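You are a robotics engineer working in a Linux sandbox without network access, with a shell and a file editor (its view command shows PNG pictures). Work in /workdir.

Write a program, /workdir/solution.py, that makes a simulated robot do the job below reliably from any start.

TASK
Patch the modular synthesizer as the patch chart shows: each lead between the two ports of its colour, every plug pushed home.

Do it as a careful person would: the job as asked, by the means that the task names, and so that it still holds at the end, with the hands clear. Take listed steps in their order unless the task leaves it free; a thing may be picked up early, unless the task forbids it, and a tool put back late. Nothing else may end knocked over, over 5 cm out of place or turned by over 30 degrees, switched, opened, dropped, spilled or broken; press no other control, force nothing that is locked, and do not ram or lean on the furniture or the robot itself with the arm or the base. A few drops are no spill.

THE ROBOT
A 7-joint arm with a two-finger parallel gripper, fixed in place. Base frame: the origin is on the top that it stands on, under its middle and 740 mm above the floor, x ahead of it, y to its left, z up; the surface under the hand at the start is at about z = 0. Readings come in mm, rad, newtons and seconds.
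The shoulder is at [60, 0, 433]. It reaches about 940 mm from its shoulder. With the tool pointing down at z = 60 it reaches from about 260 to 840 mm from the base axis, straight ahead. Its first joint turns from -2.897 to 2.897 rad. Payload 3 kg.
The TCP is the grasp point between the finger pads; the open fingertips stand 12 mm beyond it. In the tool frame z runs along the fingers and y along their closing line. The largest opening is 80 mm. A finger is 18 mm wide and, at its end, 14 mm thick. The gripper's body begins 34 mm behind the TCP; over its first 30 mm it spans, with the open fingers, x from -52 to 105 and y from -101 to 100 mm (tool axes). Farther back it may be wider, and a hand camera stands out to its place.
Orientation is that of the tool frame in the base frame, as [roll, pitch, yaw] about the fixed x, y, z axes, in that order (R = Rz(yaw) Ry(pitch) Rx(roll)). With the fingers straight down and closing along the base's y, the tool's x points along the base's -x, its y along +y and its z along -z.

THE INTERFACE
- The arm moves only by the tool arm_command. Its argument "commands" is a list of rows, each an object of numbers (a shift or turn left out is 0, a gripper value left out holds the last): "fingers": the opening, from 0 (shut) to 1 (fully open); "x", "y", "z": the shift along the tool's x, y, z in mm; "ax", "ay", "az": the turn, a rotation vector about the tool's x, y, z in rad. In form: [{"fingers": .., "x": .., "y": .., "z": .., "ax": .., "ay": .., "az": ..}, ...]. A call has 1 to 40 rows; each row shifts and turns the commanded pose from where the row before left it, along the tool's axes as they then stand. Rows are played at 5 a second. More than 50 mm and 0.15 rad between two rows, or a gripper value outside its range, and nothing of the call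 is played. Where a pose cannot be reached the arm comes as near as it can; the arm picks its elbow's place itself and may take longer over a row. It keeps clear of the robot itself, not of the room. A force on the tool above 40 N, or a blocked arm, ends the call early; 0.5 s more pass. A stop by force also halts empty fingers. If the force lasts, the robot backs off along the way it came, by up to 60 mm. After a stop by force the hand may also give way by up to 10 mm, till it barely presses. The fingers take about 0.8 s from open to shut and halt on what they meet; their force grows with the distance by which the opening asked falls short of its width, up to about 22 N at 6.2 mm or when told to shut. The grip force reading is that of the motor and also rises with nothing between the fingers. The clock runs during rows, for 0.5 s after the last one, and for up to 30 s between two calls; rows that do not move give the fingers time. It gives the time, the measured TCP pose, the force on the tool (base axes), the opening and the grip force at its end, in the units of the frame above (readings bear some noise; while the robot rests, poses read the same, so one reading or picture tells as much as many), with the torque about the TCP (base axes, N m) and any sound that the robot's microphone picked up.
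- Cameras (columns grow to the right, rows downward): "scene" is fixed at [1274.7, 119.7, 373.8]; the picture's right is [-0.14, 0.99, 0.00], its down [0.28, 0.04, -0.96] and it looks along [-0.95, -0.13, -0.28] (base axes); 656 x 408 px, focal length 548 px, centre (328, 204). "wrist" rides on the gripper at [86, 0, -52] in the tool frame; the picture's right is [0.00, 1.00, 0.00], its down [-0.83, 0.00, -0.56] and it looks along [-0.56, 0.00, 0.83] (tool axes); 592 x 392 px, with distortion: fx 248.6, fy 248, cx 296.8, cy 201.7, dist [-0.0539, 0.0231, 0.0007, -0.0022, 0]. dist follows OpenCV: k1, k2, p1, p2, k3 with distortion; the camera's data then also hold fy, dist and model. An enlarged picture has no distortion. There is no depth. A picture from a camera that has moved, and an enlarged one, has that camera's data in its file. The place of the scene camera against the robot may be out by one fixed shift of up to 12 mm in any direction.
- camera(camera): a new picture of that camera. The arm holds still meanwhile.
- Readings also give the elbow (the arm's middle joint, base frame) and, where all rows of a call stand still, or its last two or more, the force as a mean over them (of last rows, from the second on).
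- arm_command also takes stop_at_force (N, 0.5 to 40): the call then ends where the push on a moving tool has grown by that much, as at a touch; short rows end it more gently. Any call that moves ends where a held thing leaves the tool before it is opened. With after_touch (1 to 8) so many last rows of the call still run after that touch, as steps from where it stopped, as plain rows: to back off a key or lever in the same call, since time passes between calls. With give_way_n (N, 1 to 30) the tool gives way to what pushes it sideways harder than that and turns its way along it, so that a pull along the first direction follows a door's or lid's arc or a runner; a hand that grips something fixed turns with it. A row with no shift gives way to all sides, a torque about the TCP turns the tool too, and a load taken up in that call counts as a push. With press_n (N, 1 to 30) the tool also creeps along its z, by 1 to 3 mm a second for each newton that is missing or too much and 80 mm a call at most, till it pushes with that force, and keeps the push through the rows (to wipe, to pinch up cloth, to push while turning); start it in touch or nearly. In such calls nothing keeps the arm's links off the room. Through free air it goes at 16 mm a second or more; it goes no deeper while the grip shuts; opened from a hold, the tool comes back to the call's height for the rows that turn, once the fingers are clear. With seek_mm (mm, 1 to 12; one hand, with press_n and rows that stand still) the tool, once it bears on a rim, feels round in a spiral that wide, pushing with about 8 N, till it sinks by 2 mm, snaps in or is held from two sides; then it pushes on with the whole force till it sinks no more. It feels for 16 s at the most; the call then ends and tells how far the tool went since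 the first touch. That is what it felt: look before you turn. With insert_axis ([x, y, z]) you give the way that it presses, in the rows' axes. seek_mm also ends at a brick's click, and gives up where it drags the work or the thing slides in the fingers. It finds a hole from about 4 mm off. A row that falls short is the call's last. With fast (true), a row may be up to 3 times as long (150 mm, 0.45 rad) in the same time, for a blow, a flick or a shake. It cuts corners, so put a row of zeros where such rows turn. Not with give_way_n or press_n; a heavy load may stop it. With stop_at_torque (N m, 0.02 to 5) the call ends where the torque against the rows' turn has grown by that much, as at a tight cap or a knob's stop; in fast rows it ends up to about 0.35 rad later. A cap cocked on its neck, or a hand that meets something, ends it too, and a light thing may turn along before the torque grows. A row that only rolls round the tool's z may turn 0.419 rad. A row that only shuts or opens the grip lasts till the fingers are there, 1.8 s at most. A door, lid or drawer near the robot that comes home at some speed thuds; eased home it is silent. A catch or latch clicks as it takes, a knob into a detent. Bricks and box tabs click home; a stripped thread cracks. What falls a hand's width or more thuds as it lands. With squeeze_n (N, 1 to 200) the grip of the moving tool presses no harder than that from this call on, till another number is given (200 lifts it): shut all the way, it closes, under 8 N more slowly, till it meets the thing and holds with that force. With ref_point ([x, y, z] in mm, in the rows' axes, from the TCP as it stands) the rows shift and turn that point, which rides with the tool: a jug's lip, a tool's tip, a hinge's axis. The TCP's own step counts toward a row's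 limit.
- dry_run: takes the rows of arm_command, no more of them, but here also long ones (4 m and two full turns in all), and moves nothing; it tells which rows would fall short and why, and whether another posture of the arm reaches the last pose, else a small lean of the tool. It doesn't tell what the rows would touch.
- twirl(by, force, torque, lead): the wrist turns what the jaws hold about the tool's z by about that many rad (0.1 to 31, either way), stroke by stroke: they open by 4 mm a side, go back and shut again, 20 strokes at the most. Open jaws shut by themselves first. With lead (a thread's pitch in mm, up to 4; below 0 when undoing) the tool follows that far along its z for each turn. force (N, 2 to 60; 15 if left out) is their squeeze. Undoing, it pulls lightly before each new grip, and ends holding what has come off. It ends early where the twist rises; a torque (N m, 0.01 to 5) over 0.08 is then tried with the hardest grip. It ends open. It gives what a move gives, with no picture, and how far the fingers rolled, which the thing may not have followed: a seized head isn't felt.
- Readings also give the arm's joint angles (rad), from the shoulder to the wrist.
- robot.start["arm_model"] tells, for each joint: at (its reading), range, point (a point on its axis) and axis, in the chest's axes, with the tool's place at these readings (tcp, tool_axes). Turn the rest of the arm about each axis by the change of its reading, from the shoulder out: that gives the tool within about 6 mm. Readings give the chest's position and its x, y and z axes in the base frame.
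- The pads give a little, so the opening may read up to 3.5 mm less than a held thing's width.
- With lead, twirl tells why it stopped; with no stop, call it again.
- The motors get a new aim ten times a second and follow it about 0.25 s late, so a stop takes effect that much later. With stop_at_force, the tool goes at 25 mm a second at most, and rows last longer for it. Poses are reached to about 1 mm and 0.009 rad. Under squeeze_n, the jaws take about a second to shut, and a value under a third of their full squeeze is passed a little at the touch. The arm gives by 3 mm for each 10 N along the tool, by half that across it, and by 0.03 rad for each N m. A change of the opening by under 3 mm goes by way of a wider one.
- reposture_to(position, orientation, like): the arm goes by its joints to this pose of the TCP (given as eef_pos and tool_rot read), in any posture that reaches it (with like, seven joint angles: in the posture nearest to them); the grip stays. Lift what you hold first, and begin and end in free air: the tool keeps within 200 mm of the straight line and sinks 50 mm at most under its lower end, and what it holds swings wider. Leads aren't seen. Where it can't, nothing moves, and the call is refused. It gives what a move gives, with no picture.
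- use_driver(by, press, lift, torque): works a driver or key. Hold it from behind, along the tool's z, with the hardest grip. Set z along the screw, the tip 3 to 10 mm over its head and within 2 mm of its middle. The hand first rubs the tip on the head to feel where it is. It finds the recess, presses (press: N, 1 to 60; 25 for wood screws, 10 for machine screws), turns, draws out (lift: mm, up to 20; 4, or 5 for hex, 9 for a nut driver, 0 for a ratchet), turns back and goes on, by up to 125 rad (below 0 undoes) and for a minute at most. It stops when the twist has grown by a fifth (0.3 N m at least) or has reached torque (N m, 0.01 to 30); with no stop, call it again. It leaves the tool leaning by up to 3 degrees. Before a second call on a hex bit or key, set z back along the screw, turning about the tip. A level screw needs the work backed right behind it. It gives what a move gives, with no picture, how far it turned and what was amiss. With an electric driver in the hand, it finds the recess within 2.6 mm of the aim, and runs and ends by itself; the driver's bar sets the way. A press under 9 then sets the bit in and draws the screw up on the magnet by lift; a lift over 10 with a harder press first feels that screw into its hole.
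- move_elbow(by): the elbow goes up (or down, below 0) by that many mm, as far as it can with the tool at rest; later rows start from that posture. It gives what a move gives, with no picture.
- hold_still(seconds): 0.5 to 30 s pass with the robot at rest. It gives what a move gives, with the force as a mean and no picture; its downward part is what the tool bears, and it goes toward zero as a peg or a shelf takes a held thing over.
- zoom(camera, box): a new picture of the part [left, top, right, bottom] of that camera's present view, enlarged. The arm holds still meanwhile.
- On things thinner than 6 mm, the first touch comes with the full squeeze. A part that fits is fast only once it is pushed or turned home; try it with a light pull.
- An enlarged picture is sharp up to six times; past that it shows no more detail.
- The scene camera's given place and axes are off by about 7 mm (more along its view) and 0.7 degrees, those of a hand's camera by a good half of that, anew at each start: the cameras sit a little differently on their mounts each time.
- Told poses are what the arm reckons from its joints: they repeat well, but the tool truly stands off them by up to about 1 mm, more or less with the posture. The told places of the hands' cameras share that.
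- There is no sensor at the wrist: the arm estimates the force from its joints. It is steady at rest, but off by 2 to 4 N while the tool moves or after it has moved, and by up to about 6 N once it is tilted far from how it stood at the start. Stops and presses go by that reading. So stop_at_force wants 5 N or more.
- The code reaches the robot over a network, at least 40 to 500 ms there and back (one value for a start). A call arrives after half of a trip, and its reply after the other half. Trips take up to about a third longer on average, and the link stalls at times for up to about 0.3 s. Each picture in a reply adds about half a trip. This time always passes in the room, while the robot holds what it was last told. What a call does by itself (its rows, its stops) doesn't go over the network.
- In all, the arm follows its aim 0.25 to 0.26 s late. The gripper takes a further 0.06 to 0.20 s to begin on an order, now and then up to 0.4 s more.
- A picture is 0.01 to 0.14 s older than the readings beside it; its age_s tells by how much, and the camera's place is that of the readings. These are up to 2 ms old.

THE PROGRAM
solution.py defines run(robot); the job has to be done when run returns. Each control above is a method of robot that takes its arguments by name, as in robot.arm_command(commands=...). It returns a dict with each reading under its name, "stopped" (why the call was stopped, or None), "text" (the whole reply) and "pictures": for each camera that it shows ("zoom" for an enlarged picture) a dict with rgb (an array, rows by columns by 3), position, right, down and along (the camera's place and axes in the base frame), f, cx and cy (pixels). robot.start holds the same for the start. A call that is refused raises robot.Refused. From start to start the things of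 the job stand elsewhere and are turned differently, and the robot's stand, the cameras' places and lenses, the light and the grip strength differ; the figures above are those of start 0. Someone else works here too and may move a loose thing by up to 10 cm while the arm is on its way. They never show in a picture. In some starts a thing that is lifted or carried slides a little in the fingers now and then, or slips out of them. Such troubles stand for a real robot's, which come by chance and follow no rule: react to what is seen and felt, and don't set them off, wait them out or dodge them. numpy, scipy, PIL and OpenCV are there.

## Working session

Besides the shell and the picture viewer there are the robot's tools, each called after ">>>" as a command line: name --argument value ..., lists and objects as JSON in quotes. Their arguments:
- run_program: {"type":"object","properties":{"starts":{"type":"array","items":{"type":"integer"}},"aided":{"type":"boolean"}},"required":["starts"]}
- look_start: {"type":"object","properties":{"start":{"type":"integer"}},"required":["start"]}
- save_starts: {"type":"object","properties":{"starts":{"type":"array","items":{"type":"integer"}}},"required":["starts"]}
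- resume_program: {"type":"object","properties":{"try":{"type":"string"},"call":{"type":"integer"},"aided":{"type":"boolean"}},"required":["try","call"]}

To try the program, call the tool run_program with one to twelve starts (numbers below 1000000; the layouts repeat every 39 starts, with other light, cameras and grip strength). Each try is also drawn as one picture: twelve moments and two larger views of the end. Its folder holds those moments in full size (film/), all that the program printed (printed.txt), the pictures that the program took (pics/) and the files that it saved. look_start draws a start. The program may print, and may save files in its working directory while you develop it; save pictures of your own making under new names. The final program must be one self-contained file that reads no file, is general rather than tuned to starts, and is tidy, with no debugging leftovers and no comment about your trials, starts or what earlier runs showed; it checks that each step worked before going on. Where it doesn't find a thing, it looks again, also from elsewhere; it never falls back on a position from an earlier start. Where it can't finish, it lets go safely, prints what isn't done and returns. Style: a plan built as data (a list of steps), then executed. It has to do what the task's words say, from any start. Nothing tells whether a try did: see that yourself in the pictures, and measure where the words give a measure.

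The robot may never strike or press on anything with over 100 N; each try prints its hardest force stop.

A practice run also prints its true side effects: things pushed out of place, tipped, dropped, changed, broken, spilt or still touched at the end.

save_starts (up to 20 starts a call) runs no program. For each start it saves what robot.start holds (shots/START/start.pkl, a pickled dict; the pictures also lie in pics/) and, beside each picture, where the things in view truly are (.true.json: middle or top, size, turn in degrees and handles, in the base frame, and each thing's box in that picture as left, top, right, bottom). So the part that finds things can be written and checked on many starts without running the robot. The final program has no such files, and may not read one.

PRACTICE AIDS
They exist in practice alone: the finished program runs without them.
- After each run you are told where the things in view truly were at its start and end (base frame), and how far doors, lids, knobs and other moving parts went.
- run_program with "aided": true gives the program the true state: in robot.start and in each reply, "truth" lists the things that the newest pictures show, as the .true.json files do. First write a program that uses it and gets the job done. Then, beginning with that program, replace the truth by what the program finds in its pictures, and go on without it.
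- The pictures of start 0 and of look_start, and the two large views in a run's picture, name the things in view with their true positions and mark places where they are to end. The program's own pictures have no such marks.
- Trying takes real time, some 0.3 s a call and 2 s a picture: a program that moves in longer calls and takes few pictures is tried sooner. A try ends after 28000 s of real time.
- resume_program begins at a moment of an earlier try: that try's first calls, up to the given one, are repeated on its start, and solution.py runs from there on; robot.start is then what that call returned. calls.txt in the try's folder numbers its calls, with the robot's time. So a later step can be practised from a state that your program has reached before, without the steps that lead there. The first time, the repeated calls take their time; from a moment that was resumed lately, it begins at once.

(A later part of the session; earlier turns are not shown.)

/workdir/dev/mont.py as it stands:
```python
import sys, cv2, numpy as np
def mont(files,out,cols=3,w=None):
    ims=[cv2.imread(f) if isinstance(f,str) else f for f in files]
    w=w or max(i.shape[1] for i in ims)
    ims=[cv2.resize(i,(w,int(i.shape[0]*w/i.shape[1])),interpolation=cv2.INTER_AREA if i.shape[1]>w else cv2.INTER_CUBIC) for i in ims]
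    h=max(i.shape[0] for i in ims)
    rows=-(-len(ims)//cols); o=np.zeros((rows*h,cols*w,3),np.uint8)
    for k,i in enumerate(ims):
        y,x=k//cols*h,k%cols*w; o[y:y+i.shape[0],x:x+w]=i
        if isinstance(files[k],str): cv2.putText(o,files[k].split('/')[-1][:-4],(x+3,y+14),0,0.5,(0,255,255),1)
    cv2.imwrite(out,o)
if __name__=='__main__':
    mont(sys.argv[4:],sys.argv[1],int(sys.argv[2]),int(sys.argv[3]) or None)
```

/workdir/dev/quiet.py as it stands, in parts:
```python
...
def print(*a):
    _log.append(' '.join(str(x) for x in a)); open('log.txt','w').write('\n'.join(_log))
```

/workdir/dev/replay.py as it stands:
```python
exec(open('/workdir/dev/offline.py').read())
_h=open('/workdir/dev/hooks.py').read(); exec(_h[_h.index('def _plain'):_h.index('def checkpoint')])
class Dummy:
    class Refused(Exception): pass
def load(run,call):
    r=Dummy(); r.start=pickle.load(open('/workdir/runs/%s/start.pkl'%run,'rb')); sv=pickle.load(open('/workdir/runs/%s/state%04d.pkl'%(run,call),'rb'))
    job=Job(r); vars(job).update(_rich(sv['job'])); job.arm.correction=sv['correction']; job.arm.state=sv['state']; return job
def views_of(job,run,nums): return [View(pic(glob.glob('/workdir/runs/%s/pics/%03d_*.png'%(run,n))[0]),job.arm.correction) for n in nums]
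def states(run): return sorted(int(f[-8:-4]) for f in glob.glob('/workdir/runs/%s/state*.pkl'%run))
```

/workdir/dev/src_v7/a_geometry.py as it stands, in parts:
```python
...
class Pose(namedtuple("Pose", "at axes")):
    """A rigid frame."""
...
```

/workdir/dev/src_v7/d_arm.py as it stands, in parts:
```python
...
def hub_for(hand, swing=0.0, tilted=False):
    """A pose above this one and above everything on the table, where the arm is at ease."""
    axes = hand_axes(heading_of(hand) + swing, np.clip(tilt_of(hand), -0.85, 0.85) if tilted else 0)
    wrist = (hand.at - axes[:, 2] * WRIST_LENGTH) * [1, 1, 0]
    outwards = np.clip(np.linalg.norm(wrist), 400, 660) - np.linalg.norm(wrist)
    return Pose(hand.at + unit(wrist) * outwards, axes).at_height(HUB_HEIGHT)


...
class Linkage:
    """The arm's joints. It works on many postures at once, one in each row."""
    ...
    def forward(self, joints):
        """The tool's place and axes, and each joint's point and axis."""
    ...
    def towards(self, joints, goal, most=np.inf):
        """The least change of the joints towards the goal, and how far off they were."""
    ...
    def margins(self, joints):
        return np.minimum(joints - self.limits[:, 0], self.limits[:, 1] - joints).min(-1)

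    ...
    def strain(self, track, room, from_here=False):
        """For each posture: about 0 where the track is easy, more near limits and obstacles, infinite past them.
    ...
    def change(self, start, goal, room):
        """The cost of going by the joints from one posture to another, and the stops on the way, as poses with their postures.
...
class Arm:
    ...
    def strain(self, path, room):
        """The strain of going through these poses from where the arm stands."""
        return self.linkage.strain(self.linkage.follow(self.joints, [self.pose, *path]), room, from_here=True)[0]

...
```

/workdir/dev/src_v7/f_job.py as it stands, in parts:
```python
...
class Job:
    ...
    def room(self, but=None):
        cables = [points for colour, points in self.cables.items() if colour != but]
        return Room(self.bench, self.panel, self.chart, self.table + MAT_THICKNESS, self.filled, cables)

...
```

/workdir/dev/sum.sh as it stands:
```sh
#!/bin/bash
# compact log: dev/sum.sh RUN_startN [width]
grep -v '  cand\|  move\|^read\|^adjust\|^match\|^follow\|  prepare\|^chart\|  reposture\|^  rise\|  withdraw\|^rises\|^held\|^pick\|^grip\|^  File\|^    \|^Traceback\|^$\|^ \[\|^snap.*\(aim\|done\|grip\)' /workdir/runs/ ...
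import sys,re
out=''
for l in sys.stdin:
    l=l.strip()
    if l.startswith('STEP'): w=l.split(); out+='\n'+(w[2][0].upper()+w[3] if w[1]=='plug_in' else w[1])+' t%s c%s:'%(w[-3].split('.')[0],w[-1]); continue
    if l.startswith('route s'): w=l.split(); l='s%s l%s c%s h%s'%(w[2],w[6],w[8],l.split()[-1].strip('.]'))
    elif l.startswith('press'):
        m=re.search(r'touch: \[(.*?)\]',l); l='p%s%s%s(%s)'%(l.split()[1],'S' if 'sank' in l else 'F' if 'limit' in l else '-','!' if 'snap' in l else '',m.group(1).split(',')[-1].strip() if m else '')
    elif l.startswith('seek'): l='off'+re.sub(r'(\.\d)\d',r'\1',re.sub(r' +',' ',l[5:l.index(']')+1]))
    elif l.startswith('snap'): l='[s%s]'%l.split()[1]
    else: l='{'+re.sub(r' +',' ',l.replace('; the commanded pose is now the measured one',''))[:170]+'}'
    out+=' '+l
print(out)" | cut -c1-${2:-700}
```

>>> run_program --starts '[50,51,77,19,21,14,15,16]'

```text
start 50: the program ran to its end; ended at 976 s after 363 calls; force stops 0; side effects: none; picture: runs/025_start50/film.png
truly, at the start (base frame, mm): red patch lead middle [552.0, -68.0, 14.0]; red plug middle [531.0, 14.0, 17.0], turned 0.0 degrees; red plug middle [575.0, 13.0, 17.0], turned 0.0 degrees; yellow patch lead middle [289.0, -66.0, 14.0]; yellow plug middle [267.0, 15.0, 17.0], turned 0.0 degrees; yellow plug middle [311.0, 15.0, 17.0], turned 0.0 degrees; green patch lead middle [640.0, -68.0, 14.0]; green plug middle [619.0, 13.0, 17.0], turned 0.0 degrees; green plug middle [663.0, 13.0, 17.0], turned 0.0 degrees; blue patch lead middle [376.0, -66.0, 14.0]; blue plug middle [355.0, 15.0, 17.0], turned 0.0 degrees; blue plug middle [399.0, 14.0, 17.0], turned 0.0 degrees; orange patch lead middle [729.0, -68.0, 14.0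]; orange plug middle [707.0, 13.0, 17.0], turned 0.0 degrees; orange plug middle [751.0, 13.0, 17.0], turned 0.0 degrees; purple patch lead middle [465.0, -67.0, 14.0]
truly, at the end (base frame, mm): red patch lead middle [552.0, -68.0, 14.0]; red plug middle [531.0, 14.0, 17.0], turned 0.0 degrees; red plug middle [575.0, 13.0, 17.0], turned 0.0 degrees; yellow patch lead middle [286.0, -57.0, 14.0]; yellow plug middle [265.0, 17.0, 17.0], turned -1.0 degrees; yellow plug middle [282.0, 27.0, 17.0], turned 16.0 degrees; green patch lead middle [639.0, -67.0, 14.0]; green plug middle [619.0, 13.0, 17.0], turned -1.0 degrees; green plug middle [662.0, 13.0, 17.0], turned -4.0 degrees; blue patch lead middle [546.0, 107.0, 138.0]; blue plug middle [592.0, 79.0, 68.0], turned 81.0 degrees; blue plug middle [482.0, 118.0, 68.0], turned 2.0 degrees; orange patch lead middle [616.0, 86.0, 146.0]; orange plug middle [592.0, 118.0, 69.0], turned 17.0 degrees; orange plug middle [647.0, 79.0, 68.0], turned -66.0 degrees; purple patch lead middle [596.0, 133.0, 100.0]
plug_in: the way to the jack is out of reach
plug_in: the way to the jack is out of reach
plug_in: the way to the jack is out of reach
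plug_in: something lay in the hand's way to the yellow plug
plug_in: something lay in the hand's way to the yellow plug
plug_in: something lay in the hand's way to the yellow plug
plug_in: something lay in the hand's way to the yellow plug
plug_in: something lay in the hand's way to the yellow plug
plug_in: something lay in the hand's way to the yellow plug

start 51: the program ran to its end; ended at 786 s after 366 calls; force stops 0; side effects: none; picture: runs/025_start51/film.png
truly, at the start (base frame, mm): red patch lead middle [444.0, 174.0, 14.0]; red plug middle [466.0, 93.0, 17.0], turned -180.0 degrees; red plug middle [422.0, 93.0, 17.0], turned -180.0 degrees; yellow patch lead middle [708.0, 174.0, 14.0]; yellow plug middle [730.0, 93.0, 17.0], turned -180.0 degrees; yellow plug middle [686.0, 93.0, 17.0], turned -180.0 degrees; green patch lead middle [357.0, 174.0, 14.0]; green plug middle [378.0, 93.0, 17.0], turned -180.0 degrees; green plug middle [334.0, 93.0, 17.0], turned -180.0 degrees; blue patch lead middle [620.0, 174.0, 14.0]; blue plug middle [642.0, 93.0, 17.0], turned -180.0 degrees; blue plug middle [598.0, 93.0, 17.0], turned -180.0 degrees; orange patch lead middle [268.0, 174.0, 14.0]; orange plug middle [290.0, 93.0, 17.0], turned -180.0 degrees; orange plug middle [246.0, 93.0, 17.0], turned -180.0 degrees; purple patch lead middle [532.0, 174.0, 14.0]
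truly, at the end (base frame, mm): red patch lead middle [588.0, 21.0, 145.0]; red plug middle [626.0, 27.0, 68.0], turned -102.0 degrees; red plug middle [571.0, 27.0, 68.0], turned -142.0 degrees; yellow patch lead middle [517.0, 17.0, 143.0]; yellow plug middle [571.0, -11.0, 68.0], turned -163.0 degrees; yellow plug middle [461.0, 27.0, 68.0], turned 173.0 degrees; green patch lead middle [564.0, 8.0, 142.0]; green plug middle [516.0, 27.0, 68.0], turned -48.0 degrees; green plug middle [626.0, -11.0, 68.0], turned -139.0 degrees; blue patch lead middle [468.0, 21.0, 141.0]; blue plug middle [516.0, -11.0, 68.0], turned 168.0 degrees; blue plug middle [406.0, 27.0, 68.0], turned 72.0 degrees; orange patch lead middle [379.0, 21.0, 145.0]; orange plug middle [406.0, -12.0, 68.0], turned -158.0 degrees; orange plug middle [351.0, 26.0, 68.0], turned 150.0 degrees; purple patch lead middle [390.0, 14.0, 100.0]
All the leads are patched.

start 77: the program ran to its end; ended at 825 s after 383 calls; force stops 0; side effects: none; picture: runs/025_start77/film.png
truly, at the start (base frame, mm): red patch lead middle [406.0, -177.0, 14.0]; red plug middle [363.0, -249.0, 17.0], turned 134.0 degrees; red plug middle [332.0, -217.0, 17.0], turned 134.0 degrees; yellow patch lead middle [589.0, -367.0, 14.0]; yellow plug middle [546.0, -438.0, 17.0], turned 134.0 degrees; yellow plug middle [516.0, -407.0, 17.0], turned 134.0 degrees; green patch lead middle [344.0, -114.0, 14.0]; green plug middle [301.0, -186.0, 17.0], turned 134.0 degrees; green plug middle [271.0, -154.0, 17.0], turned 134.0 degrees; blue patch lead middle [528.0, -303.0, 14.0]; blue plug middle [485.0, -375.0, 17.0], turned 134.0 degrees; blue plug middle [454.0, -344.0, 17.0], turned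 134.0 degrees; orange patch lead middle [282.0, -51.0, 14.0]; orange plug middle [240.0, -123.0, 17.0], turned 134.0 degrees; orange plug middle [209.0, -91.0, 17.0], turned 134.0 degrees; purple patch lead middle [466.0, -240.0, 14.0]
truly, at the end (base frame, mm): red patch lead middle [391.0, -394.0, 143.0]; red plug middle [426.0, -410.0, 68.0], turned -137.0 degrees; red plug middle [388.0, -370.0, 68.0], turned 170.0 degrees; yellow patch lead middle [327.0, -341.0, 142.0]; yellow plug middle [311.0, -291.0, 68.0], turned -90.0 degrees; yellow plug middle [361.0, -396.0, 68.0], turned 170.0 degrees; green patch lead middle [391.0, -376.0, 140.0]; green plug middle [399.0, -436.0, 68.0], turned 137.0 degrees; green plug middle [350.0, -331.0, 68.0], turned 73.0 degrees; blue patch lead middle [293.0, -301.0, 142.0]; blue plug middle [273.0, -252.0, 68.0], turned -98.0 degrees; blue plug middle [322.0, -357.0, 68.0], turned 169.0 degrees; orange patch lead middle [258.0, -237.0, 142.0]; orange plug middle [246.0, -278.0, 68.0], turned 142.0 degrees; orange plug middle [235.0, -212.0, 68.0], turned 131.0 degrees; purple patch lead middle [254.0, -252.0, 97.0]
plug_in: the way to the jack is out of reach
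All the leads are patched.

start 19: the program ran to its end; ended at 536 s after 285 calls; force stops 0; side effects: none; picture: runs/025_start19/film.png
truly, at the start (base frame, mm): red patch lead middle [546.0, -69.0, 14.0]; red plug middle [525.0, 13.0, 17.0], turned -1.0 degrees; red plug middle [569.0, 12.0, 17.0], turned -1.0 degrees; yellow patch lead middle [282.0, -65.0, 14.0]; yellow plug middle [261.0, 16.0, 17.0], turned -1.0 degrees; yellow plug middle [305.0, 16.0, 17.0], turned -1.0 degrees; green patch lead middle [634.0, -70.0, 14.0]; green plug middle [613.0, 11.0, 17.0], turned -1.0 degrees; green plug middle [657.0, 11.0, 17.0], turned -1.0 degrees; blue patch lead middle [370.0, -66.0, 14.0]; blue plug middle [349.0, 15.0, 17.0], turned -1.0 degrees; blue plug middle [393.0, 14.0, 17.0], turned -1.0 degrees; orange patch lead middle [722.0, -71.0, 14.0]; orange plug middle [701.0, 10.0, 17.0], turned -1.0 degrees; orange plug middle [745.0, 9.0, 17.0], turned -1.0 degrees; purple patch lead middle [458.0, -67.0, 14.0]
truly, at the end (base frame, mm): red patch lead middle [546.0, -69.0, 14.0]; red plug middle [525.0, 13.0, 17.0], turned -1.0 degrees; red plug middle [569.0, 12.0, 17.0], turned -1.0 degrees; yellow patch lead middle [280.0, -62.0, 14.0]; yellow plug middle [261.0, 16.0, 17.0], turned -1.0 degrees; yellow plug middle [293.0, 21.0, 17.0], turned 4.0 degrees; green patch lead middle [633.0, -68.0, 14.0]; green plug middle [615.0, 12.0, 17.0], turned 0.0 degrees; green plug middle [654.0, 14.0, 17.0], turned -2.0 degrees; blue patch lead middle [531.0, 79.0, 83.0]; blue plug middle [504.0, -10.0, 22.0], turned 163.0 degrees; blue plug middle [477.0, 117.0, 68.0], turned 72.0 degrees; orange patch lead middle [614.0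, 86.0, 146.0]; orange plug middle [587.0, 116.0, 68.0], turned 25.0 degrees; orange plug middle [642.0, 77.0, 68.0], turned 7.0 degrees; purple patch lead middle [596.0, 94.0, 81.0]
plug_in: the way to the jack is out of reach
plug_in: the way to the jack is out of reach
plug_in: the purple lead lay over the jack
plug_in: the purple lead lay over the jack
plug_in: the purple lead lay over the jack
plug_in: the purple lead lay over the jack
plug_in: the purple lead lay over the jack
plug_in: the purple lead lay over the jack

start 21: the program ran to its end; ended at 861 s after 407 calls; force stops 0; side effects: none; picture: runs/025_start21/film.png
truly, at the start (base frame, mm): red patch lead middle [168.0, 472.0, 14.0]; red plug middle [242.0, 432.0, 16.0], turned -133.0 degrees; red plug middle [212.0, 400.0, 16.0], turned -133.0 degrees; yellow patch lead middle [350.0, 663.0, 14.0]; yellow plug middle [424.0, 623.0, 16.0], turned -133.0 degrees; yellow plug middle [393.0, 592.0, 16.0], turned -133.0 degrees; green patch lead middle [108.0, 408.0, 14.0]; green plug middle [181.0, 368.0, 16.0], turned -133.0 degrees; green plug middle [151.0, 336.0, 16.0], turned -133.0 degrees; blue patch lead middle [289.0, 599.0, 14.0]; blue plug middle [363.0, 560.0, 16.0], turned -133.0 degrees; blue plug middle [333.0, 528.0, 16.0], turned -133.0 degrees; orange patch lead middle [47.0, 343.0, 14.0]; orange plug middle [121.0, 304.0, 16.0], turned -133.0 degrees; orange plug middle [91.0, 272.0, 16.0], turned -133.0 degrees; purple patch lead middle [229.0, 535.0, 14.0]
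truly, at the end (base frame, mm): red patch lead middle [406.0, 452.0, 113.0]; red plug middle [362.0, 463.0, 68.0], turned 66.0 degrees; red plug middle [400.0, 502.0, 68.0], turned -35.0 degrees; yellow patch lead middle [336.0, 401.0, 141.0]; yellow plug middle [286.0, 383.0, 68.0], turned 3.0 degrees; yellow plug middle [390.0, 436.0, 68.0], turned -101.0 degrees; green patch lead middle [361.0, 473.0, 132.0]; green plug middle [427.0, 476.0, 68.0], turned -115.0 degrees; green plug middle [324.0, 422.0, 68.0], turned -144.0 degrees; blue patch lead middle [297.0, 363.0, 142.0]; blue plug middle [249.0, 343.0, 68.0], turned -5.0 degrees; blue plug middle [352.0, 396.0, 68.0], turned -102.0 degrees; orange patch lead middle [236.0, 317.0, 146.0]; orange plug middle [276.0, 316.0, 68.0], turned -106.0 degrees; orange plug middle [211.0, 303.0, 68.0], turned -166.0 degrees; purple patch lead middle [266.0, 307.0, 106.0]
plug_in: the red plug has slid too far in the fingers
All the leads are patched.

start 14: the program ran to its end; ended at 776 s after 367 calls; force stops 0; side effects: none; picture: runs/025_start14/film.png
truly, at the start (base frame, mm): red patch lead middle [459.0, 60.0, 14.0]; red plug middle [482.0, -20.0, 17.0], turned -178.0 degrees; red plug middle [438.0, -21.0, 17.0], turned -178.0 degrees; yellow patch lead middle [722.0, 67.0, 14.0]; yellow plug middle [746.0, -13.0, 17.0], turned -178.0 degrees; yellow plug middle [702.0, -14.0, 17.0], turned -178.0 degrees; green patch lead middle [371.0, 57.0, 14.0]; green plug middle [395.0, -23.0, 17.0], turned -178.0 degrees; green plug middle [351.0, -24.0, 17.0], turned -178.0 degrees; blue patch lead middle [634.0, 65.0, 14.0]; blue plug middle [658.0, -15.0, 17.0], turned -178.0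 degrees; blue plug middle [614.0, -17.0, 17.0], turned -178.0 degrees; orange patch lead middle [282.0, 55.0, 14.0]; orange plug middle [307.0, -25.0, 17.0], turned -178.0 degrees; orange plug middle [263.0, -26.0, 17.0], turned -178.0 degrees; purple patch lead middle [546.0, 62.0, 14.0]
truly, at the end (base frame, mm): red patch lead middle [608.0, -96.0, 143.0]; red plug middle [644.0, -82.0, 68.0], turned -86.0 degrees; red plug middle [589.0, -84.0, 68.0], turned -135.0 degrees; yellow patch lead middle [527.0, -112.0, 141.0]; yellow plug middle [479.0, -86.0, 68.0], turned -16.0 degrees; yellow plug middle [590.0, -121.0, 68.0], turned -139.0 degrees; green patch lead middle [591.0, -90.0, 141.0]; green plug middle [645.0, -120.0, 68.0], turned -138.0 degrees; green plug middle [534.0, -85.0, 68.0], turned -160.0 degrees; blue patch lead middle [472.0, -110.0, 142.0]; blue plug middle [424.0, -88.0, 68.0], turned -50.0 degrees; blue plug middle [535.0, -123.0, 68.0], turned -138.0 degrees; orange patch lead middle [396.0, -98.0, 145.0]; orange plug middle [425.0, -126.0, 68.0], turned -139.0 degrees; orange plug middle [369.0, -89.0, 68.0], turned -165.0 degrees; purple patch lead middle [408.0, -111.0, 89.0]
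All the leads are patched.

start 15: the program ran to its end; ended at 779 s after 359 calls; force stops 0; side effects: none; picture: runs/025_start15/film.png
truly, at the start (base frame, mm): red patch lead middle [445.0, 172.0, 14.0]; red plug middle [465.0, 91.0, 17.0], turned 179.0 degrees; red plug middle [421.0, 92.0, 17.0], turned 179.0 degrees; yellow patch lead middle [708.0, 167.0, 14.0]; yellow plug middle [729.0, 86.0, 17.0], turned 179.0 degrees; yellow plug middle [685.0, 87.0, 17.0], turned 179.0 degrees; green patch lead middle [357.0, 174.0, 14.0]; green plug middle [377.0, 93.0, 17.0], turned 179.0 degrees; green plug middle [333.0, 93.0, 17.0], turned 179.0 degrees; blue patch lead middle [621.0, 168.0, 14.0]; blue plug middle [641.0, 87.0, 17.0], turned 179.0 degrees; blue plug middle [597.0, 88.0, 17.0], turned 179.0 degrees; orange patch lead middle [268.0, 175.0, 14.0]; orange plug middle [289.0, 94.0, 17.0], turned 179.0 degrees; orange plug middle [245.0, 95.0, 17.0], turned 179.0 degrees; purple patch lead middle [532.0, 170.0, 14.0]
truly, at the end (base frame, mm): red patch lead middle [588.0, 29.0, 147.0]; red plug middle [623.0, 22.0, 68.0], turned -102.0 degrees; red plug middle [568.0, 23.0, 68.0], turned -151.0 degrees; yellow patch lead middle [505.0, 0.0, 142.0]; yellow plug middle [458.0, 25.0, 68.0], turned -37.0 degrees; yellow plug middle [567.0, -15.0, 68.0], turned -143.0 degrees; green patch lead middle [560.0, -2.0, 141.0]; green plug middle [513.0, 24.0, 68.0], turned -35.0 degrees; green plug middle [622.0, -16.0, 68.0], turned -163.0 degrees; blue patch lead middle [451.0, 4.0, 142.0]; blue plug middle [403.0, 26.0, 68.0], turned -49.0 degrees; blue plug middle [512.0, -14.0, 68.0], turned -148.0 degrees; orange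 patch lead middle [377.0, 20.0, 145.0]; orange plug middle [403.0, -12.0, 68.0], turned -151.0 degrees; orange plug middle [348.0, 27.0, 68.0], turned 167.0 degrees; purple patch lead middle [388.0, -14.0, 118.0]
All the leads are patched.

start 16: the program ran to its end; ended at 963 s after 433 calls; force stops 0; side effects: none; picture: runs/025_start16/film.png
truly, at the start (base frame, mm): red patch lead middle [445.0, 178.0, 14.0]; red plug middle [466.0, 97.0, 17.0], turned 180.0 degrees; red plug middle [422.0, 97.0, 17.0], turned 180.0 degrees; yellow patch lead middle [709.0, 176.0, 14.0]; yellow plug middle [730.0, 96.0, 17.0], turned 180.0 degrees; yellow plug middle [686.0, 96.0, 17.0], turned 180.0 degrees; green patch lead middle [357.0, 178.0, 14.0]; green plug middle [378.0, 97.0, 17.0], turned 180.0 degrees; green plug middle [334.0, 98.0, 17.0], turned 180.0 degrees; blue patch lead middle [621.0, 177.0, 14.0]; blue plug middle [642.0, 96.0, 17.0], turned 180.0 degrees; blue plug middle [598.0, 96.0, 17.0], turned 180.0 degrees; orange patch lead middle [269.0, 179.0, 14.0]; orange plug middle [290.0, 98.0, 17.0], turned 180.0 degrees; orange plug middle [246.0, 98.0, 17.0], turned 180.0 degrees; purple patch lead middle [533.0, 177.0, 14.0]
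truly, at the end (base frame, mm): red patch lead middle [590.0, 36.0, 146.0]; red plug middle [626.0, 30.0, 68.0], turned -99.0 degrees; red plug middle [571.0, 31.0, 68.0], turned -129.0 degrees; yellow patch lead middle [505.0, -11.0, 132.0]; yellow plug middle [461.0, 31.0, 68.0], turned 6.0 degrees; yellow plug middle [570.0, -7.0, 68.0], turned -107.0 degrees; green patch lead middle [565.0, 10.0, 143.0]; green plug middle [516.0, 31.0, 68.0], turned -76.0 degrees; green plug middle [625.0, -8.0, 68.0], turned -140.0 degrees; blue patch lead middle [451.0, 3.0, 141.0]; blue plug middle [406.0, 32.0, 69.0], turned -28.0 degrees; blue plug middle [515.0, -7.0, 68.0], turned -130.0 degrees; orange patch lead middle [378.0, 22.0, 146.0]; orange plug middle [405.0, -6.0, 68.0], turned -153.0 degrees; orange plug middle [351.0, 32.0, 68.0], turned 178.0 degrees; purple patch lead middle [405.0, -31.0, 86.0]
plug_in: the yellow plug didn't find its jack
All the leads are patched.
```

```bash
cd /workdir; for s in 50 19; do echo == $s; dev/sum.sh 025_start$s 520; done; for s in 77 21 16; do echo == $s; dev/sum.sh 025_start$s 520 | grep "{"; done
```

```text
== 50

survey t0 c0:
P5B t38 c23: s43 l40 c4.8 h28 p11S!(-6.2) off[ 0.7 -0.5 -0.4]
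P3B t115 c52: s54 l160 c1.6 h28 p11S!(-5.6) off[ 0.2 -0.5 -0.2]
O4B t178 c78: s43 l20 c8.1 h28 p11S!(-4.8) off[ 0.3 -0.4 1.7]
O5F t253 c105: s54 l170 c6.1 h28 p11S!(-6.1) off[-0.0 1.6 0.0]
B2B t327 c129: s43 l-10 c5.4 h28 {refused [-0.12 -0.35 -0.24 2.73 0.76 1.21 0.79] [-1.88 0.98 1.89 2.53 -0.98 1.27 -3.28] it found no way there; nothing moved} {TROUBLE the way to the jack is out of reach} [s5] {SETBACK the way to the jack is out of reach} [s6]
B2B t396 c154: s43 l-10 c8.0 h28 {refused [-0.02 -0.33 -0.35 2.67 0.3 1.53 0.43] [-1.73 0.91 1.77 2.36 -0.96 1.24 -3.33] it found no way there; nothing moved} {TROUBLE the way to the jack is out of reach} [s7] {SETBACK the way to the jack is out of reach} [s8]
B2B t453 c177: s43 l-10 c14.8 h28 {refused [ 0.14 -0.28 -0.37 2.6 0.12 1.59 0.24] [-1.73 0.91 1.77 2.36 -0.96 1.24 -3.33] it found no way there; nothing moved} {TROUBLE the way to the jack is out of reach} [s9] {SETBACK the way to the jack is out of reach} [s10]
B2B t511 c200: s-54 l20 c8.5 h28 p11S!(-5.8) off[ 0.3 -0.2 1.0]
B4F t587 c229: s-72 l-180 c3.5 h28 p11S!(-12.4) off[-0.0 -0.0 0.3]
Y1B t654 c255: s43 l-10 c6.4 h28 {STOP stopped in row 3: the force on the tool changed by as much as was asked; the commanded pos [285.2 14.5 36.8] left [-1.32 3.69 -8.72] [-1.0, 0.4, 1.6]} {STOP stopped in row 3: the force on the tool changed by as much as was asked; the commanded pos [285.1 14.6 36.8] left [-1.22 3.59 -8.72] [-0.6, 1.4, 2.3]} {SETBACK something lay in the hand's way to the yellow plug} [s13]
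Y1B t704 c273: s48 l20 c10.9 h28 {STOP stopped in row 3: the force on the tool changed by as much as was asked; the commanded pos [285.2 15.4 36.8] left [-1.16 3.62 -8.89] [-0.6, 0.8, 3.9]} {STOP stopped in row 3: the force on the tool changed by as much as was asked; the commanded pos [285.6 15.3 36.9] left [-1.56 3.72 -8.99] [-1.0, 1.2, 3.1]} {SETBACK something lay in the hand's way to the yellow plug} [s14]
Y1B t756 c291: s40 l-10 c14.8 h28 {STOP stopped in row 3: the force on the tool changed by as much as was asked; the commanded pos [265.4 3.5 34.3] left [-0.69 4.05 -6.58] [-0.3, -0.3, 1.7]} {STOP stopped in row 3: the force on the tool changed by as much as was asked; the commanded pos [265.2 4. 34.2] left [-0.49 3.55 -6.48] [0.2, 0.5, 2.0]} {SETBACK something lay in the hand's way to the yellow plug} [s15]
Y1B t812 c309: s48 l20 c16.9 h28 {STOP stopped in row 3: the force on the tool changed by as much as was asked; the commanded pos [286.7 16.1 37.2] left [-2.61 3.4 -9.26] [-1.3, 0.9, 2.3]} {STOP stopped in row 3: the force on the tool changed by as much as was asked; the commanded pos [286. 15.9 37. ] left [-1.91 3.6 -9.06] [-0.8, 0.5, 2.2]} {SETBACK something lay in the hand's way to the yellow plug} [s16]
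Y1B t867 c327: s40 l-10 c21.7 h28 {STOP stopped in row 3: the force on the tool changed by as much as was asked; the commanded pos [286.1 14. 36.6] left [-1.52 4.23 -8.97] [-0.9, 0.2, 3.1]} {STOP stopped in row 3: the force on the tool changed by as much as was asked; the commanded pos [287. 14. 36.6] left [-2.42 4.23 -8.97] [-1.1, 0.4, 3.9]} {SETBACK something lay in the hand's way to the yellow plug} [s17]
Y1B t924 c345: s-54 l20 c17.1 h28 {STOP stopped in row 3: the force on the tool changed by as much as was asked; the commanded pos [284.7 17.9 37. ] left [-1.28 2.41 -8.97] [0.2, 2.5, 1.5]} {STOP stopped in row 3: the force on the tool changed by as much as was asked; the commanded pos [284.4 17.6 37. ] left [-0.98 2.71 -8.97] [0.6, 1.1, 2.5]} {SETBACK something lay in the hand's way to the yellow plug} [s18] {RuntimeError: dev limit} {real time 1632.955}
== 19

survey t0 c0:
P5B t27 c23: s43 l40 c4.6 h28 p11S!(-5.9) off[ 0.3 -1.3 1.0]
P3B t93 c54: s54 l160 c4.3 h28 p11S!(-5.5) off[-0.0 0.8 1.0]
O4B t145 c80: s43 l30 c7.7 h28 p11S(-6.7) p18S!(-1.1) off[ 0.3 -1.0 2.1]
O5F t205 c108: s54 l-180 c5.4 h28 p11S!(-12.8) off[-0.2 2.8 1.6]
B2B t255 c132: s40 l-10 c7.9 h28 {refused [-0.38 -0.35 0.01 2.74 0.83 1.27 0.73] [-1.92 0.97 1.92 2.55 -0.97 1.25 -3.28] it found no way there; nothing moved} {TROUBLE the way to the jack is out of reach} [s5] {SETBACK the way to the jack is out of reach} [s6]
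B2B t310 c157: s40 l-10 c11.7 h28 {refused [-0.3 -0.24 -0.05 2.62 0.67 1.38 0.63] [-1.76 0.89 1.79 2.38 -0.95 1.22 -3.33] it found no way there; nothing moved} {TROUBLE the way to the jack is out of reach} [s7] {SETBACK the way to the jack is out of reach} [s8]
B2B t359 c180: s-54 l80 c12.3 h28 p11S(-9.1) p18-(-0.4) off[-1.5 -0.3 5.1] {stands [-0.03 -0.61 5.17] [ 0.05 -0. -1. ]} p22S!(-4.4)
B4F t449 c214: {SETBACK the purple lead lay over the jack} [s10]
B4F t465 c225: {SETBACK the purple lead lay over the jack} [s11]
B4F t479 c237: {SETBACK the purple lead lay over the jack} [s12]
B4F t494 c249: {SETBACK the purple lead lay over the jack} [s13]
B4F t508 c261: {SETBACK the purple lead lay over the jack} [s14]
B4F t522 c273: {SETBACK the purple lead lay over the jack} [s15] {RuntimeError: dev limit} {real time 1061.468}
== 77
O4B t164 c76: s43 l20 c5.2 h73 {TROUBLE the way to the jack is out of reach} [s3] {SETBACK the way to the jack is out of reach} [s4]
inspect t811 c369: {real time 1635.39}
== 21
R0F t612 c295: s40 l70 c8.2 h28 p11-(-3.1) off[ 1.1 5.2 10.9] {stands [-0.08 5.75 11.21] [ 0.03 0.02 -1. ]} p11-(-0.8) off[-0.3 5.1 10.9] {stands [ 0.61 4.81 10.31] [-0.05 -0.02 -1. ]} {TROUBLE the red plug has slid too far in the fingers} [s11] {SETBACK the red plug has slid too far in the fingers} [s12]
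inspect t849 c393: {real time 1940.538}
== 16
O4B t151 c80: s43 l40 c10.4 h28 p11S(-7.3) p18-(-4.7) off[-0.0 -0.2 2.3] {stands [ 0.15 -0.28 5.71] [ 0.02 0.03 -1. ]} p22S!(-2.0)
Y1B t407 c192: s43 l40 c4.2 h28 {refused [-2.1 -0.4 2.18 1.95 0.39 1. -1.68] [-0.78 0.39 1.07 2.01 -0.42 0.98 -1.44] it found no way there; nothing moved} {refused [-2.1 -0.4 2.18 1.95 0.39 1. -1.68] [-0.49 0.27 0.74 2.02 -0.22 0.93 -1.56] it found no way there; nothing moved} p11S(-8.3) p18-(-2.1) off[ 1.8 -4.1 4.1] {stands [-8.24 7.67 18.8 ] [ 0.52 -0.63 -0.57]} p11-(-2.7) off[-3.8 -3.8 11.9] {stands [-4.17 -3.46 12.32] [ 0.01 -0.02 -1. ]} p11-(-0.6) off[ 7.3 -3.2 11.9] {stands [ 7.41 -3.33 12.56] [ 0.01 -0.01 -1
Y1B t564 c251: s40 l80 c6.1 h28 {refused [-2.2 -0.36 2.29 1.95 0.33 0.97 -2.03] [-0.13 0.11 0.46 2.16 -0.06 0.88 -2.59] it found no way there; nothing moved} {refused [-2.2 -0.36 2.29 1.95 0.33 0.97 -2.03] [ 0.23 0.1 0.11 2.16 -0. 0.88 -2.63] it found no way there; nothing moved} {refused [-2.2 -0.36 2.29 1.95 0.33 0.97 -2.03] [-0.8 0.36 1.11 2.06 -0.39 0.96 -1.99] it found no way there; nothing moved} {refused [-2.2 -0.36 2.29 1.95 0.33 0.97 -2.03] [-0.63 0.27 0.91 2.07 -0.27 0.93 -2.08] it found no way there; not
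inspect t948 c418: {real time 2115.951}
```

```bash
cd /workdir; grep -n -B4 -A3 "refused" runs/025_start50/log.txt | head -24 | cut -c1-200; echo; grep -n -B3 -A2 "refused" runs/025_start16/log.txt | cut -c1-200 | head -50; grep -n -B6 "TROUBLE" runs/025_start77/log.txt | cut -c1-200
```

```text
213-  move [398.   6.  28.] 3 miss 1.0 F 2 [-0.11  0.73 -0.13  2.42  1.39  0.92 -0.03] dq 0.00
214-grip 9.6 [ 0.51 -0.69 -0.13]
215-  move [398.   6. 350.] 12 miss 1.3 F 1 [-0.12 -0.35 -0.24  2.73  0.76  1.21  0.79] dq 0.02
216-  prepare inf 4.839 0
217:  refused [-0.12 -0.35 -0.24  2.73  0.76  1.21  0.79] [-1.88  0.98  1.89  2.53 -0.98  1.27 -3.28] it found no way there; nothing moved
218-  prepare inf inf 0
219-TROUBLE the way to the jack is out of reach
220-snap 5 setback
--
254-  move [314. -20.  28.] 3 miss 2.7 F 8 [-0.04  0.72 -0.19  2.48  0.8   0.87 -0.16] dq 0.01
255-grip 9.3 [-0.52 -1.15  2.06]
256-  move [313. -20. 350.] 12 miss 1.7 F 2 [-0.02 -0.33 -0.35  2.67  0.3   1.53  0.43] dq 0.04
257-  prepare inf 3.848 0
258:  refused [-0.02 -0.33 -0.35  2.67  0.3   1.53  0.43] [-1.73  0.91  1.77  2.36 -0.96  1.24 -3.33] it found no way there; nothing moved
259-  prepare inf inf 0
260-TROUBLE the way to the jack is out of reach
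261-snap 7 setback
--
292-  move [310. -23.  28.] 3 miss 1.8 F 8 [-0.06  0.72 -0.25  2.54  1.17  0.92 -0.22] dq 0.02
293-grip 9.6 [-0.96 -0.75  1.48]
294-  move [310. -23. 350.] 12 miss 2.1 F 2 [ 0.14 -0.28 -0.37  2.6   0.12  1.59  0.24] dq 0.04
295-  prepare inf 3.678 0
296:  refused [ 0.14 -0.28 -0.37  2.6   0.12  1.59  0.24] [-1.73  0.91  1.77  2.36 -0.96  1.24 -3.33] it found no way there; nothing moved
297-  prepare inf inf 0

318-grip 9.9 [ 0.42 -0.64 -0.34]
319-  move [653.  98. 350.] 13 miss 0.8 F 2 [-2.1  -0.4   2.18  1.95  0.39  1.   -1.68] dq 0.02
320-  prepare inf 2.608 1
321:  refused [-2.1  -0.4   2.18  1.95  0.39  1.   -1.68] [-0.78  0.39  1.07  2.01 -0.42  0.98 -1.44] it found no way there; nothing moved
322-  prepare inf 2.837 1
323:  refused [-2.1  -0.4   2.18  1.95  0.39  1.   -1.68] [-0.49  0.27  0.74  2.02 -0.22  0.93 -1.56] it found no way there; nothing moved
324-  prepare inf 2.88 0
325-  reposture [-1.63 -0.69  1.72  2.03  0.77  1.12 -2.52] [-0.02  0.03  0.03 -0.   -0.04 -0.02  0.03] None [ 0.06  0.67 -0.1 ]
--
409-grip 9.9 [-0.49  0.54  1.05]
410-  move [653.  95. 350.] 13 miss 1.5 F 2 [-2.2  -0.36  2.29  1.95  0.33  0.97 -2.03] dq 0.01
411-  prepare 4.2 2.159 0
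412:  refused [-2.2  -0.36  2.29  1.95  0.33  0.97 -2.03] [-0.13  0.11  0.46  2.16 -0.06  0.88 -2.59] it found no way there; nothing moved
413-  prepare 4.2 2.362 0
414:  refused [-2.2  -0.36  2.29  1.95  0.33  0.97 -2.03] [ 0.23  0.1   0.11  2.16 -0.    0.88 -2.63] it found no way there; nothing moved
415-  prepare 4.2 2.584 1
416:  refused [-2.2  -0.36  2.29  1.95  0.33  0.97 -2.03] [-0.8   0.36  1.11  2.06 -0.39  0.96 -1.99] it found no way there; nothing moved
417-  prepare 4.2 2.672 1
418:  refused [-2.2  -0.36  2.29  1.95  0.33  0.97 -2.03] [-0.63  0.27  0.91  2.07 -0.27  0.93 -2.08] it found no way there; nothing moved
419-  prepare 4.2 2.867 0
420:  refused [-2.2  -0.36  2.29  1.95  0.33  0.97 -2.03] [-0.69  0.22  1.05  2.16 -0.25  0.9  -2.46] it found no way there; nothing moved
421-  move [582. 178. 350.] 8 miss 1.6 F 1 [-2.07 -0.14  2.39  2.16  0.12  0.88 -2.72] dq 0.03
422-  move [582. 178. 224.] 6 miss 1.1 F 1 [-2.35 -0.82  2.44  1.59  0.65  1.66 -3.09] dq 0.15
134-pick orange [197.8  -74.47 -40.55] [ 0.  1. -0.] refit [-0.13 -0.01  0.17] [1. 1. 1. 1.] held [ 4.92  0.   21.94]
135-  move [ 249. -113.   40.] 3 miss 1.4 F 1 [ 0.56  0.77 -0.52  2.75 -0.41  0.37 -0.29] dq 0.01
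136-  move [ 245. -117.   28.] 3 miss 0.8 F 1 [ 0.54  0.82 -0.51  2.73 -0.41  0.33 -0.28] dq 0.00
137-grip 9.6 [ 0.38 -0.21  0.58]
138-  move [ 245. -117.  350.] 12 miss 1.3 F 2 [ 0.48 -0.55 -0.82  2.68 -0.43  1.73  0.07] dq 0.02
139-  prepare inf inf 0
140:TROUBLE the way to the jack is out of reach
```

```bash
cd /workdir; python3 dev/mont.py view/m.png 3 530 runs/025_start50/s12*.png runs/025_start50/s13*.png runs/025_start19/s09*.png runs/025_start19/s10*.png runs/025_start21/s11*.png runs/025_start16/$(ls runs/025_start16 | grep setback | head -1)
```

```text
(no output)
```

View /workdir/view/m.png

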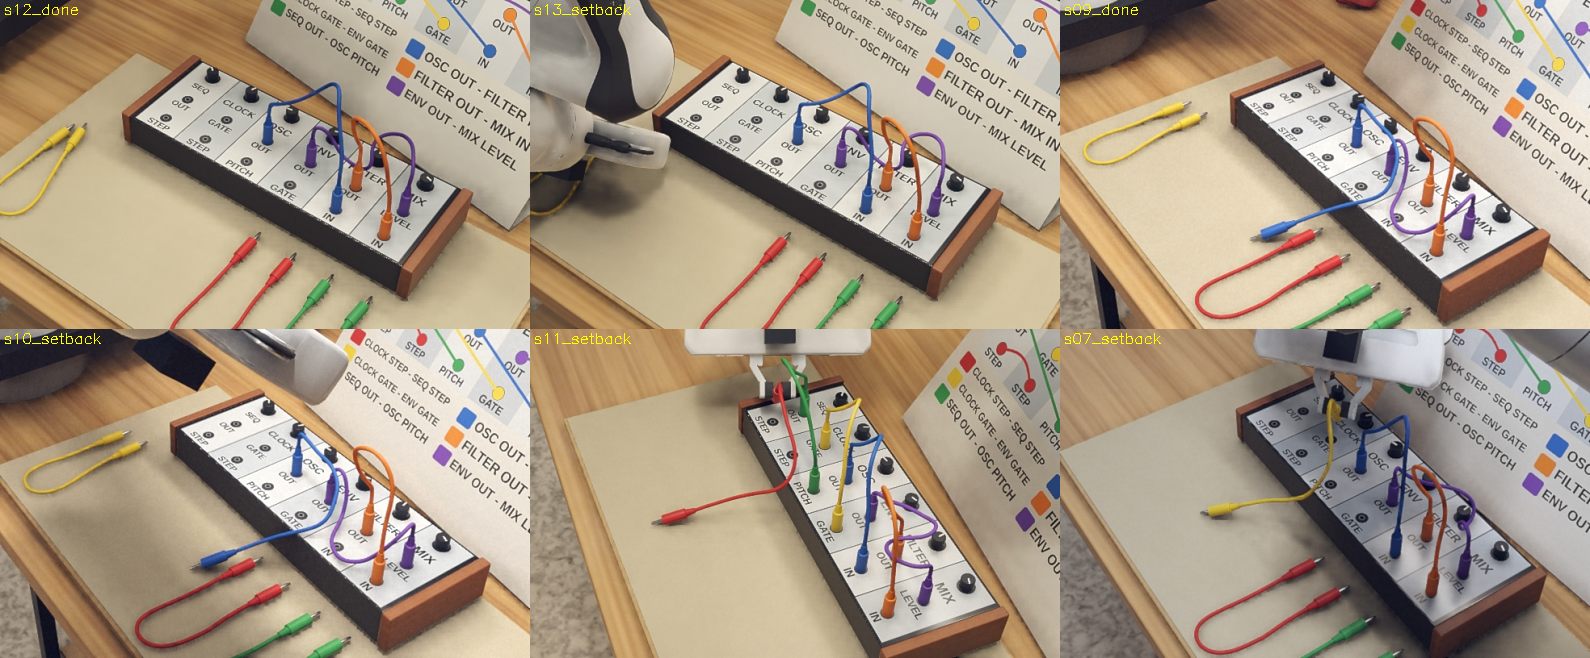

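```bash
cd /workdir; cat > dev/t21.py <<'EOF'
exec(open('/workdir/dev/replay.py').read())
import re
def vecs(l): return [np.array([float(x) for x in m.split()]) for m in re.findall(r'\[([-0-9. e]+)\]',l)]
rows=[]
for run in sorted(glob.glob('/workdir/runs/02[245]_*')):
    L=Linkage(pickle.load(open(run+'/start.pkl','rb'))); q=None
    for l in open(run+'/log.txt'):
        v=[x for x in vecs(l) if len(x)==7]
        if l.startswith('  move') and v: q=v[0]
        elif l.startswith('STOP') or l.startswith('press'): q=None
        elif l.startswith('  refused') and len(v)==2: rows.append((run[-12:],0,v[0],v[1],L))
        elif l.startswith('  reposture'):
            if q is not None: rows.append((run[-12:],1,q,v[0],L))
            q=v[0]+v[1]
out=[]
for run,ok,a,b,L in rows:
    pl,ax,pts,_=L.forward(np.linspace(a,b,41)); d=pl[-1]-pl[0]; t=np.clip((pl-pl[0])@d/max(d@d,1),0,1)
    out.append([ok,np.linalg.norm(pl-np.linspace(pl[0],pl[-1],41),axis=1).max(),np.linalg.norm(pl-pl[0]-np.outer(t,d),axis=1).max(),min(pl[0,2],pl[-1,2])-pl[:,2].min(),pl[:,2].max()-max(pl[0,2],pl[-1,2]),np.degrees(np.arccos(-ax[:,2,2].max())),np.degrees(np.arccos(-ax[:,2,2]).max()),np.abs(b-a).max(),np.abs(b-a)[0],L.margins(b[None])[0],np.linalg.norm(pl[:,:2],axis=1).min()])
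o=np.array(out); print('ok stray perp sink rise tiltmin tiltmax dqmax dq1 margin rmin'); print(len(o),'refused',(o[:,0]==0).sum())
for p in (50,90,97,100): print(p,np.percentile(o[o[:,0]==1],p,axis=0))
seen=set()
for r,x in zip(rows,o):
    if not x[0] and (k:=tuple(r[3].round(0))+tuple(r[2].round(0))) not in seen: seen.add(k); print(r[0],x[1:],r[2],r[3])
EOF
python3 dev/t21.py | cut -c1-220
```

```text
ok stray perp sink rise tiltmin tiltmax dqmax dq1 margin rmin
248 refused 18
50 [  1.    28.27  22.97  13.31   0.    48.58    nan   1.73   0.63   0.57 423.19]
90 [  1.    75.47  65.93  53.45   7.27  49.02    nan   2.75   1.39   1.07 584.28]
97 [  1.    98.37  89.17  73.13  23.41  50.56    nan   3.16   1.78   1.13 626.85]
100 [  1.   195.06 181.58 149.41 141.86  70.59    nan   4.46   2.34   1.15 649.55]
/024_start11 [208.74 173.8  164.35   0.    48.04  48.04   4.18   1.84   0.32 336.11] [ 0.11 -0.38 -0.47  2.74  0.69  1.15  0.85] [-1.73  0.91  1.77  2.36 -0.96  1.24 -3.33]
/024_start11 [204.47 177.8  170.75   0.    50.89  50.89   3.94   2.08   0.32 351.83] [ 0.35 -0.21 -0.62  2.52  0.45  1.4   0.61] [-1.73  0.91  1.77  2.36 -0.96  1.24 -3.33]
/024_start11 [195.76 154.79 142.34   0.    68.44  68.44   3.31   1.53   0.43 234.63] [-0.37 -0.31  0.09  2.66  0.38  1.59  0.33] [-1.9   1.2   1.94  2.61 -1.08  1.43 -2.98]
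/024_start11 [159.07 122.29 114.33   0.    56.59  56.59   3.36   0.94   0.4  257.67] [-1.14 -0.56  0.67  2.73  0.65  1.64  0.27] [-2.08  0.83  2.03  2.64 -0.82  1.13 -3.09]
/024_start11 [157.04  91.71  74.6    0.    66.6   66.6    3.3    0.15   0.33 247.04] [-1.77 -0.97  1.14  2.67  0.91  2.06 -0.02] [-1.92  0.95  1.91  2.53 -0.96  1.24 -3.32]
/025_start16 [131.63 131.62   0.   131.54   9.87   9.87   1.32   1.32   1.03 644.81] [-2.1  -0.4   2.18  1.95  0.39  1.   -1.68] [-0.78  0.39  1.07  2.01 -0.42  0.98 -1.44]
/025_start16 [136.67 136.64   0.   136.12  11.46  11.46   1.61   1.61   1.02 645.94] [-2.1  -0.4   2.18  1.95  0.39  1.   -1.68] [-0.49  0.27  0.74  2.02 -0.22  0.93 -1.56]
/025_start16 [114.19 114.18   0.   113.64  10.87  10.87   2.07   2.07   0.88 608.17] [-2.2  -0.36  2.29  1.95  0.33  0.97 -2.03] [-0.13  0.11  0.46  2.16 -0.06  0.88 -2.59]
/025_start16 [123.36 122.98   0.   121.61   9.94   9.94   1.4    1.4    0.98 631.1 ] [-2.2  -0.36  2.29  1.95  0.33  0.97 -2.03] [-0.8   0.36  1.11  2.06 -0.39  0.96 -1.99]
/025_start19 [209.22 180.96 148.26   0.    54.48  54.48   4.01   1.54   0.37 284.27] [-0.38 -0.35  0.01  2.74  0.83  1.27  0.73] [-1.92  0.97  1.92  2.55 -0.97  1.25 -3.28]
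/025_start50 [184.26 154.19 151.21   0.    55.04  55.04   3.76   1.71   0.32 305.22] [-0.02 -0.33 -0.35  2.67  0.3   1.53  0.43] [-1.73  0.91  1.77  2.36 -0.96  1.24 -3.33]/workdir/dev/t21.py:18: RuntimeWarning: invalid value encountered in arccos
  out.append([ok,np.linalg.norm(pl-np.linspace(pl[0],pl[-1],41),axis=1).max(),np.linalg.norm(pl-pl[0]-np.outer(t,d),axis=1).max(),min(pl[0,2],pl[-1,2])-pl[:,2].min(),pl[:,2].max()-max(pl[0,2],pl[-1,2]),np.degrees(np.arccos(-ax[:,2,2].max())),np.degrees(np.arccos(-ax[:,2,2]).max()),np.abs(b-a).max(),np.abs(b-a)[0],L.margins(b[None])[0],np.linalg.norm(pl[:,:2],axis=1).min()])
```

```bash
cd /workdir; cat > /tmp/v.py <<'EOF'
exec(open('/workdir/dev/replay.py').read())
job=load('025_start50',129); L=job.arm.linkage; room=job.room(but='blue')
a=np.array([-0.12,-0.35,-0.24,2.73,0.76,1.21,0.79]); b=np.array([-1.88,0.98,1.89,2.53,-0.98,1.27,-3.28])
pl,ax,pts,_=L.forward(np.linspace(a,b,9)); print(pl.round()); print(pts[:,3].round())
hub=hub_for(Pose((pl[0]+pl[-1])/2,ax[4])); j=(a+b)[None]/2; print(hub.at)
for _ in range(10): j,m=L.towards(j,hub,most=.3)
print(j,m)
for x,y in ((a,j[0]),(j[0],b)):
    t=np.linspace(x,y,16); print(L.forward(t)[0][::3].round().tolist(), L.strain(t[:,None],room,True))
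print(L.change(a,b,room))
EOF
python3 /tmp/v.py
```

```text
[[397.   6. 350.]
 [361.  -9. 287.]
 [323. -18. 239.]
 [295. -17. 208.]
 [287.  -7. 190.]
 [304.   8. 188.]
 [347.  18. 208.]
 [410.   9. 259.]
 [471. -32. 349.]]
[[  25.  -15.  757.]
 [  83.   -6.  759.]
 [ 135.  -19.  750.]
 [ 173.  -50.  735.]
 [ 193.  -94.  716.]
 [ 191. -144.  695.]
 [ 167. -192.  674.]
 [ 122. -233.  653.]
 [  59. -260.  631.]]
[433.77 -13.34 350.  ]
[[-0.91 -0.63  0.89  2.7   0.59  0.97 -1.68]] [0.]
[[397.0, 6.0, 350.0], [406.0, 5.0, 361.0], [414.0, 3.0, 368.0], [422.0, -1.0, 369.0], [429.0, -6.0, 363.0], [434.0, -13.0, 350.0]] [inf]
[[434.0, -13.0, 350.0], [390.0, -19.0, 269.0], [363.0, -5.0, 232.0], [370.0, 12.0, 233.0], [412.0, 11.0, 270.0], [471.0, -32.0, 349.0]] [10.44]
(np.float64(4.1485489374446045), [])
```

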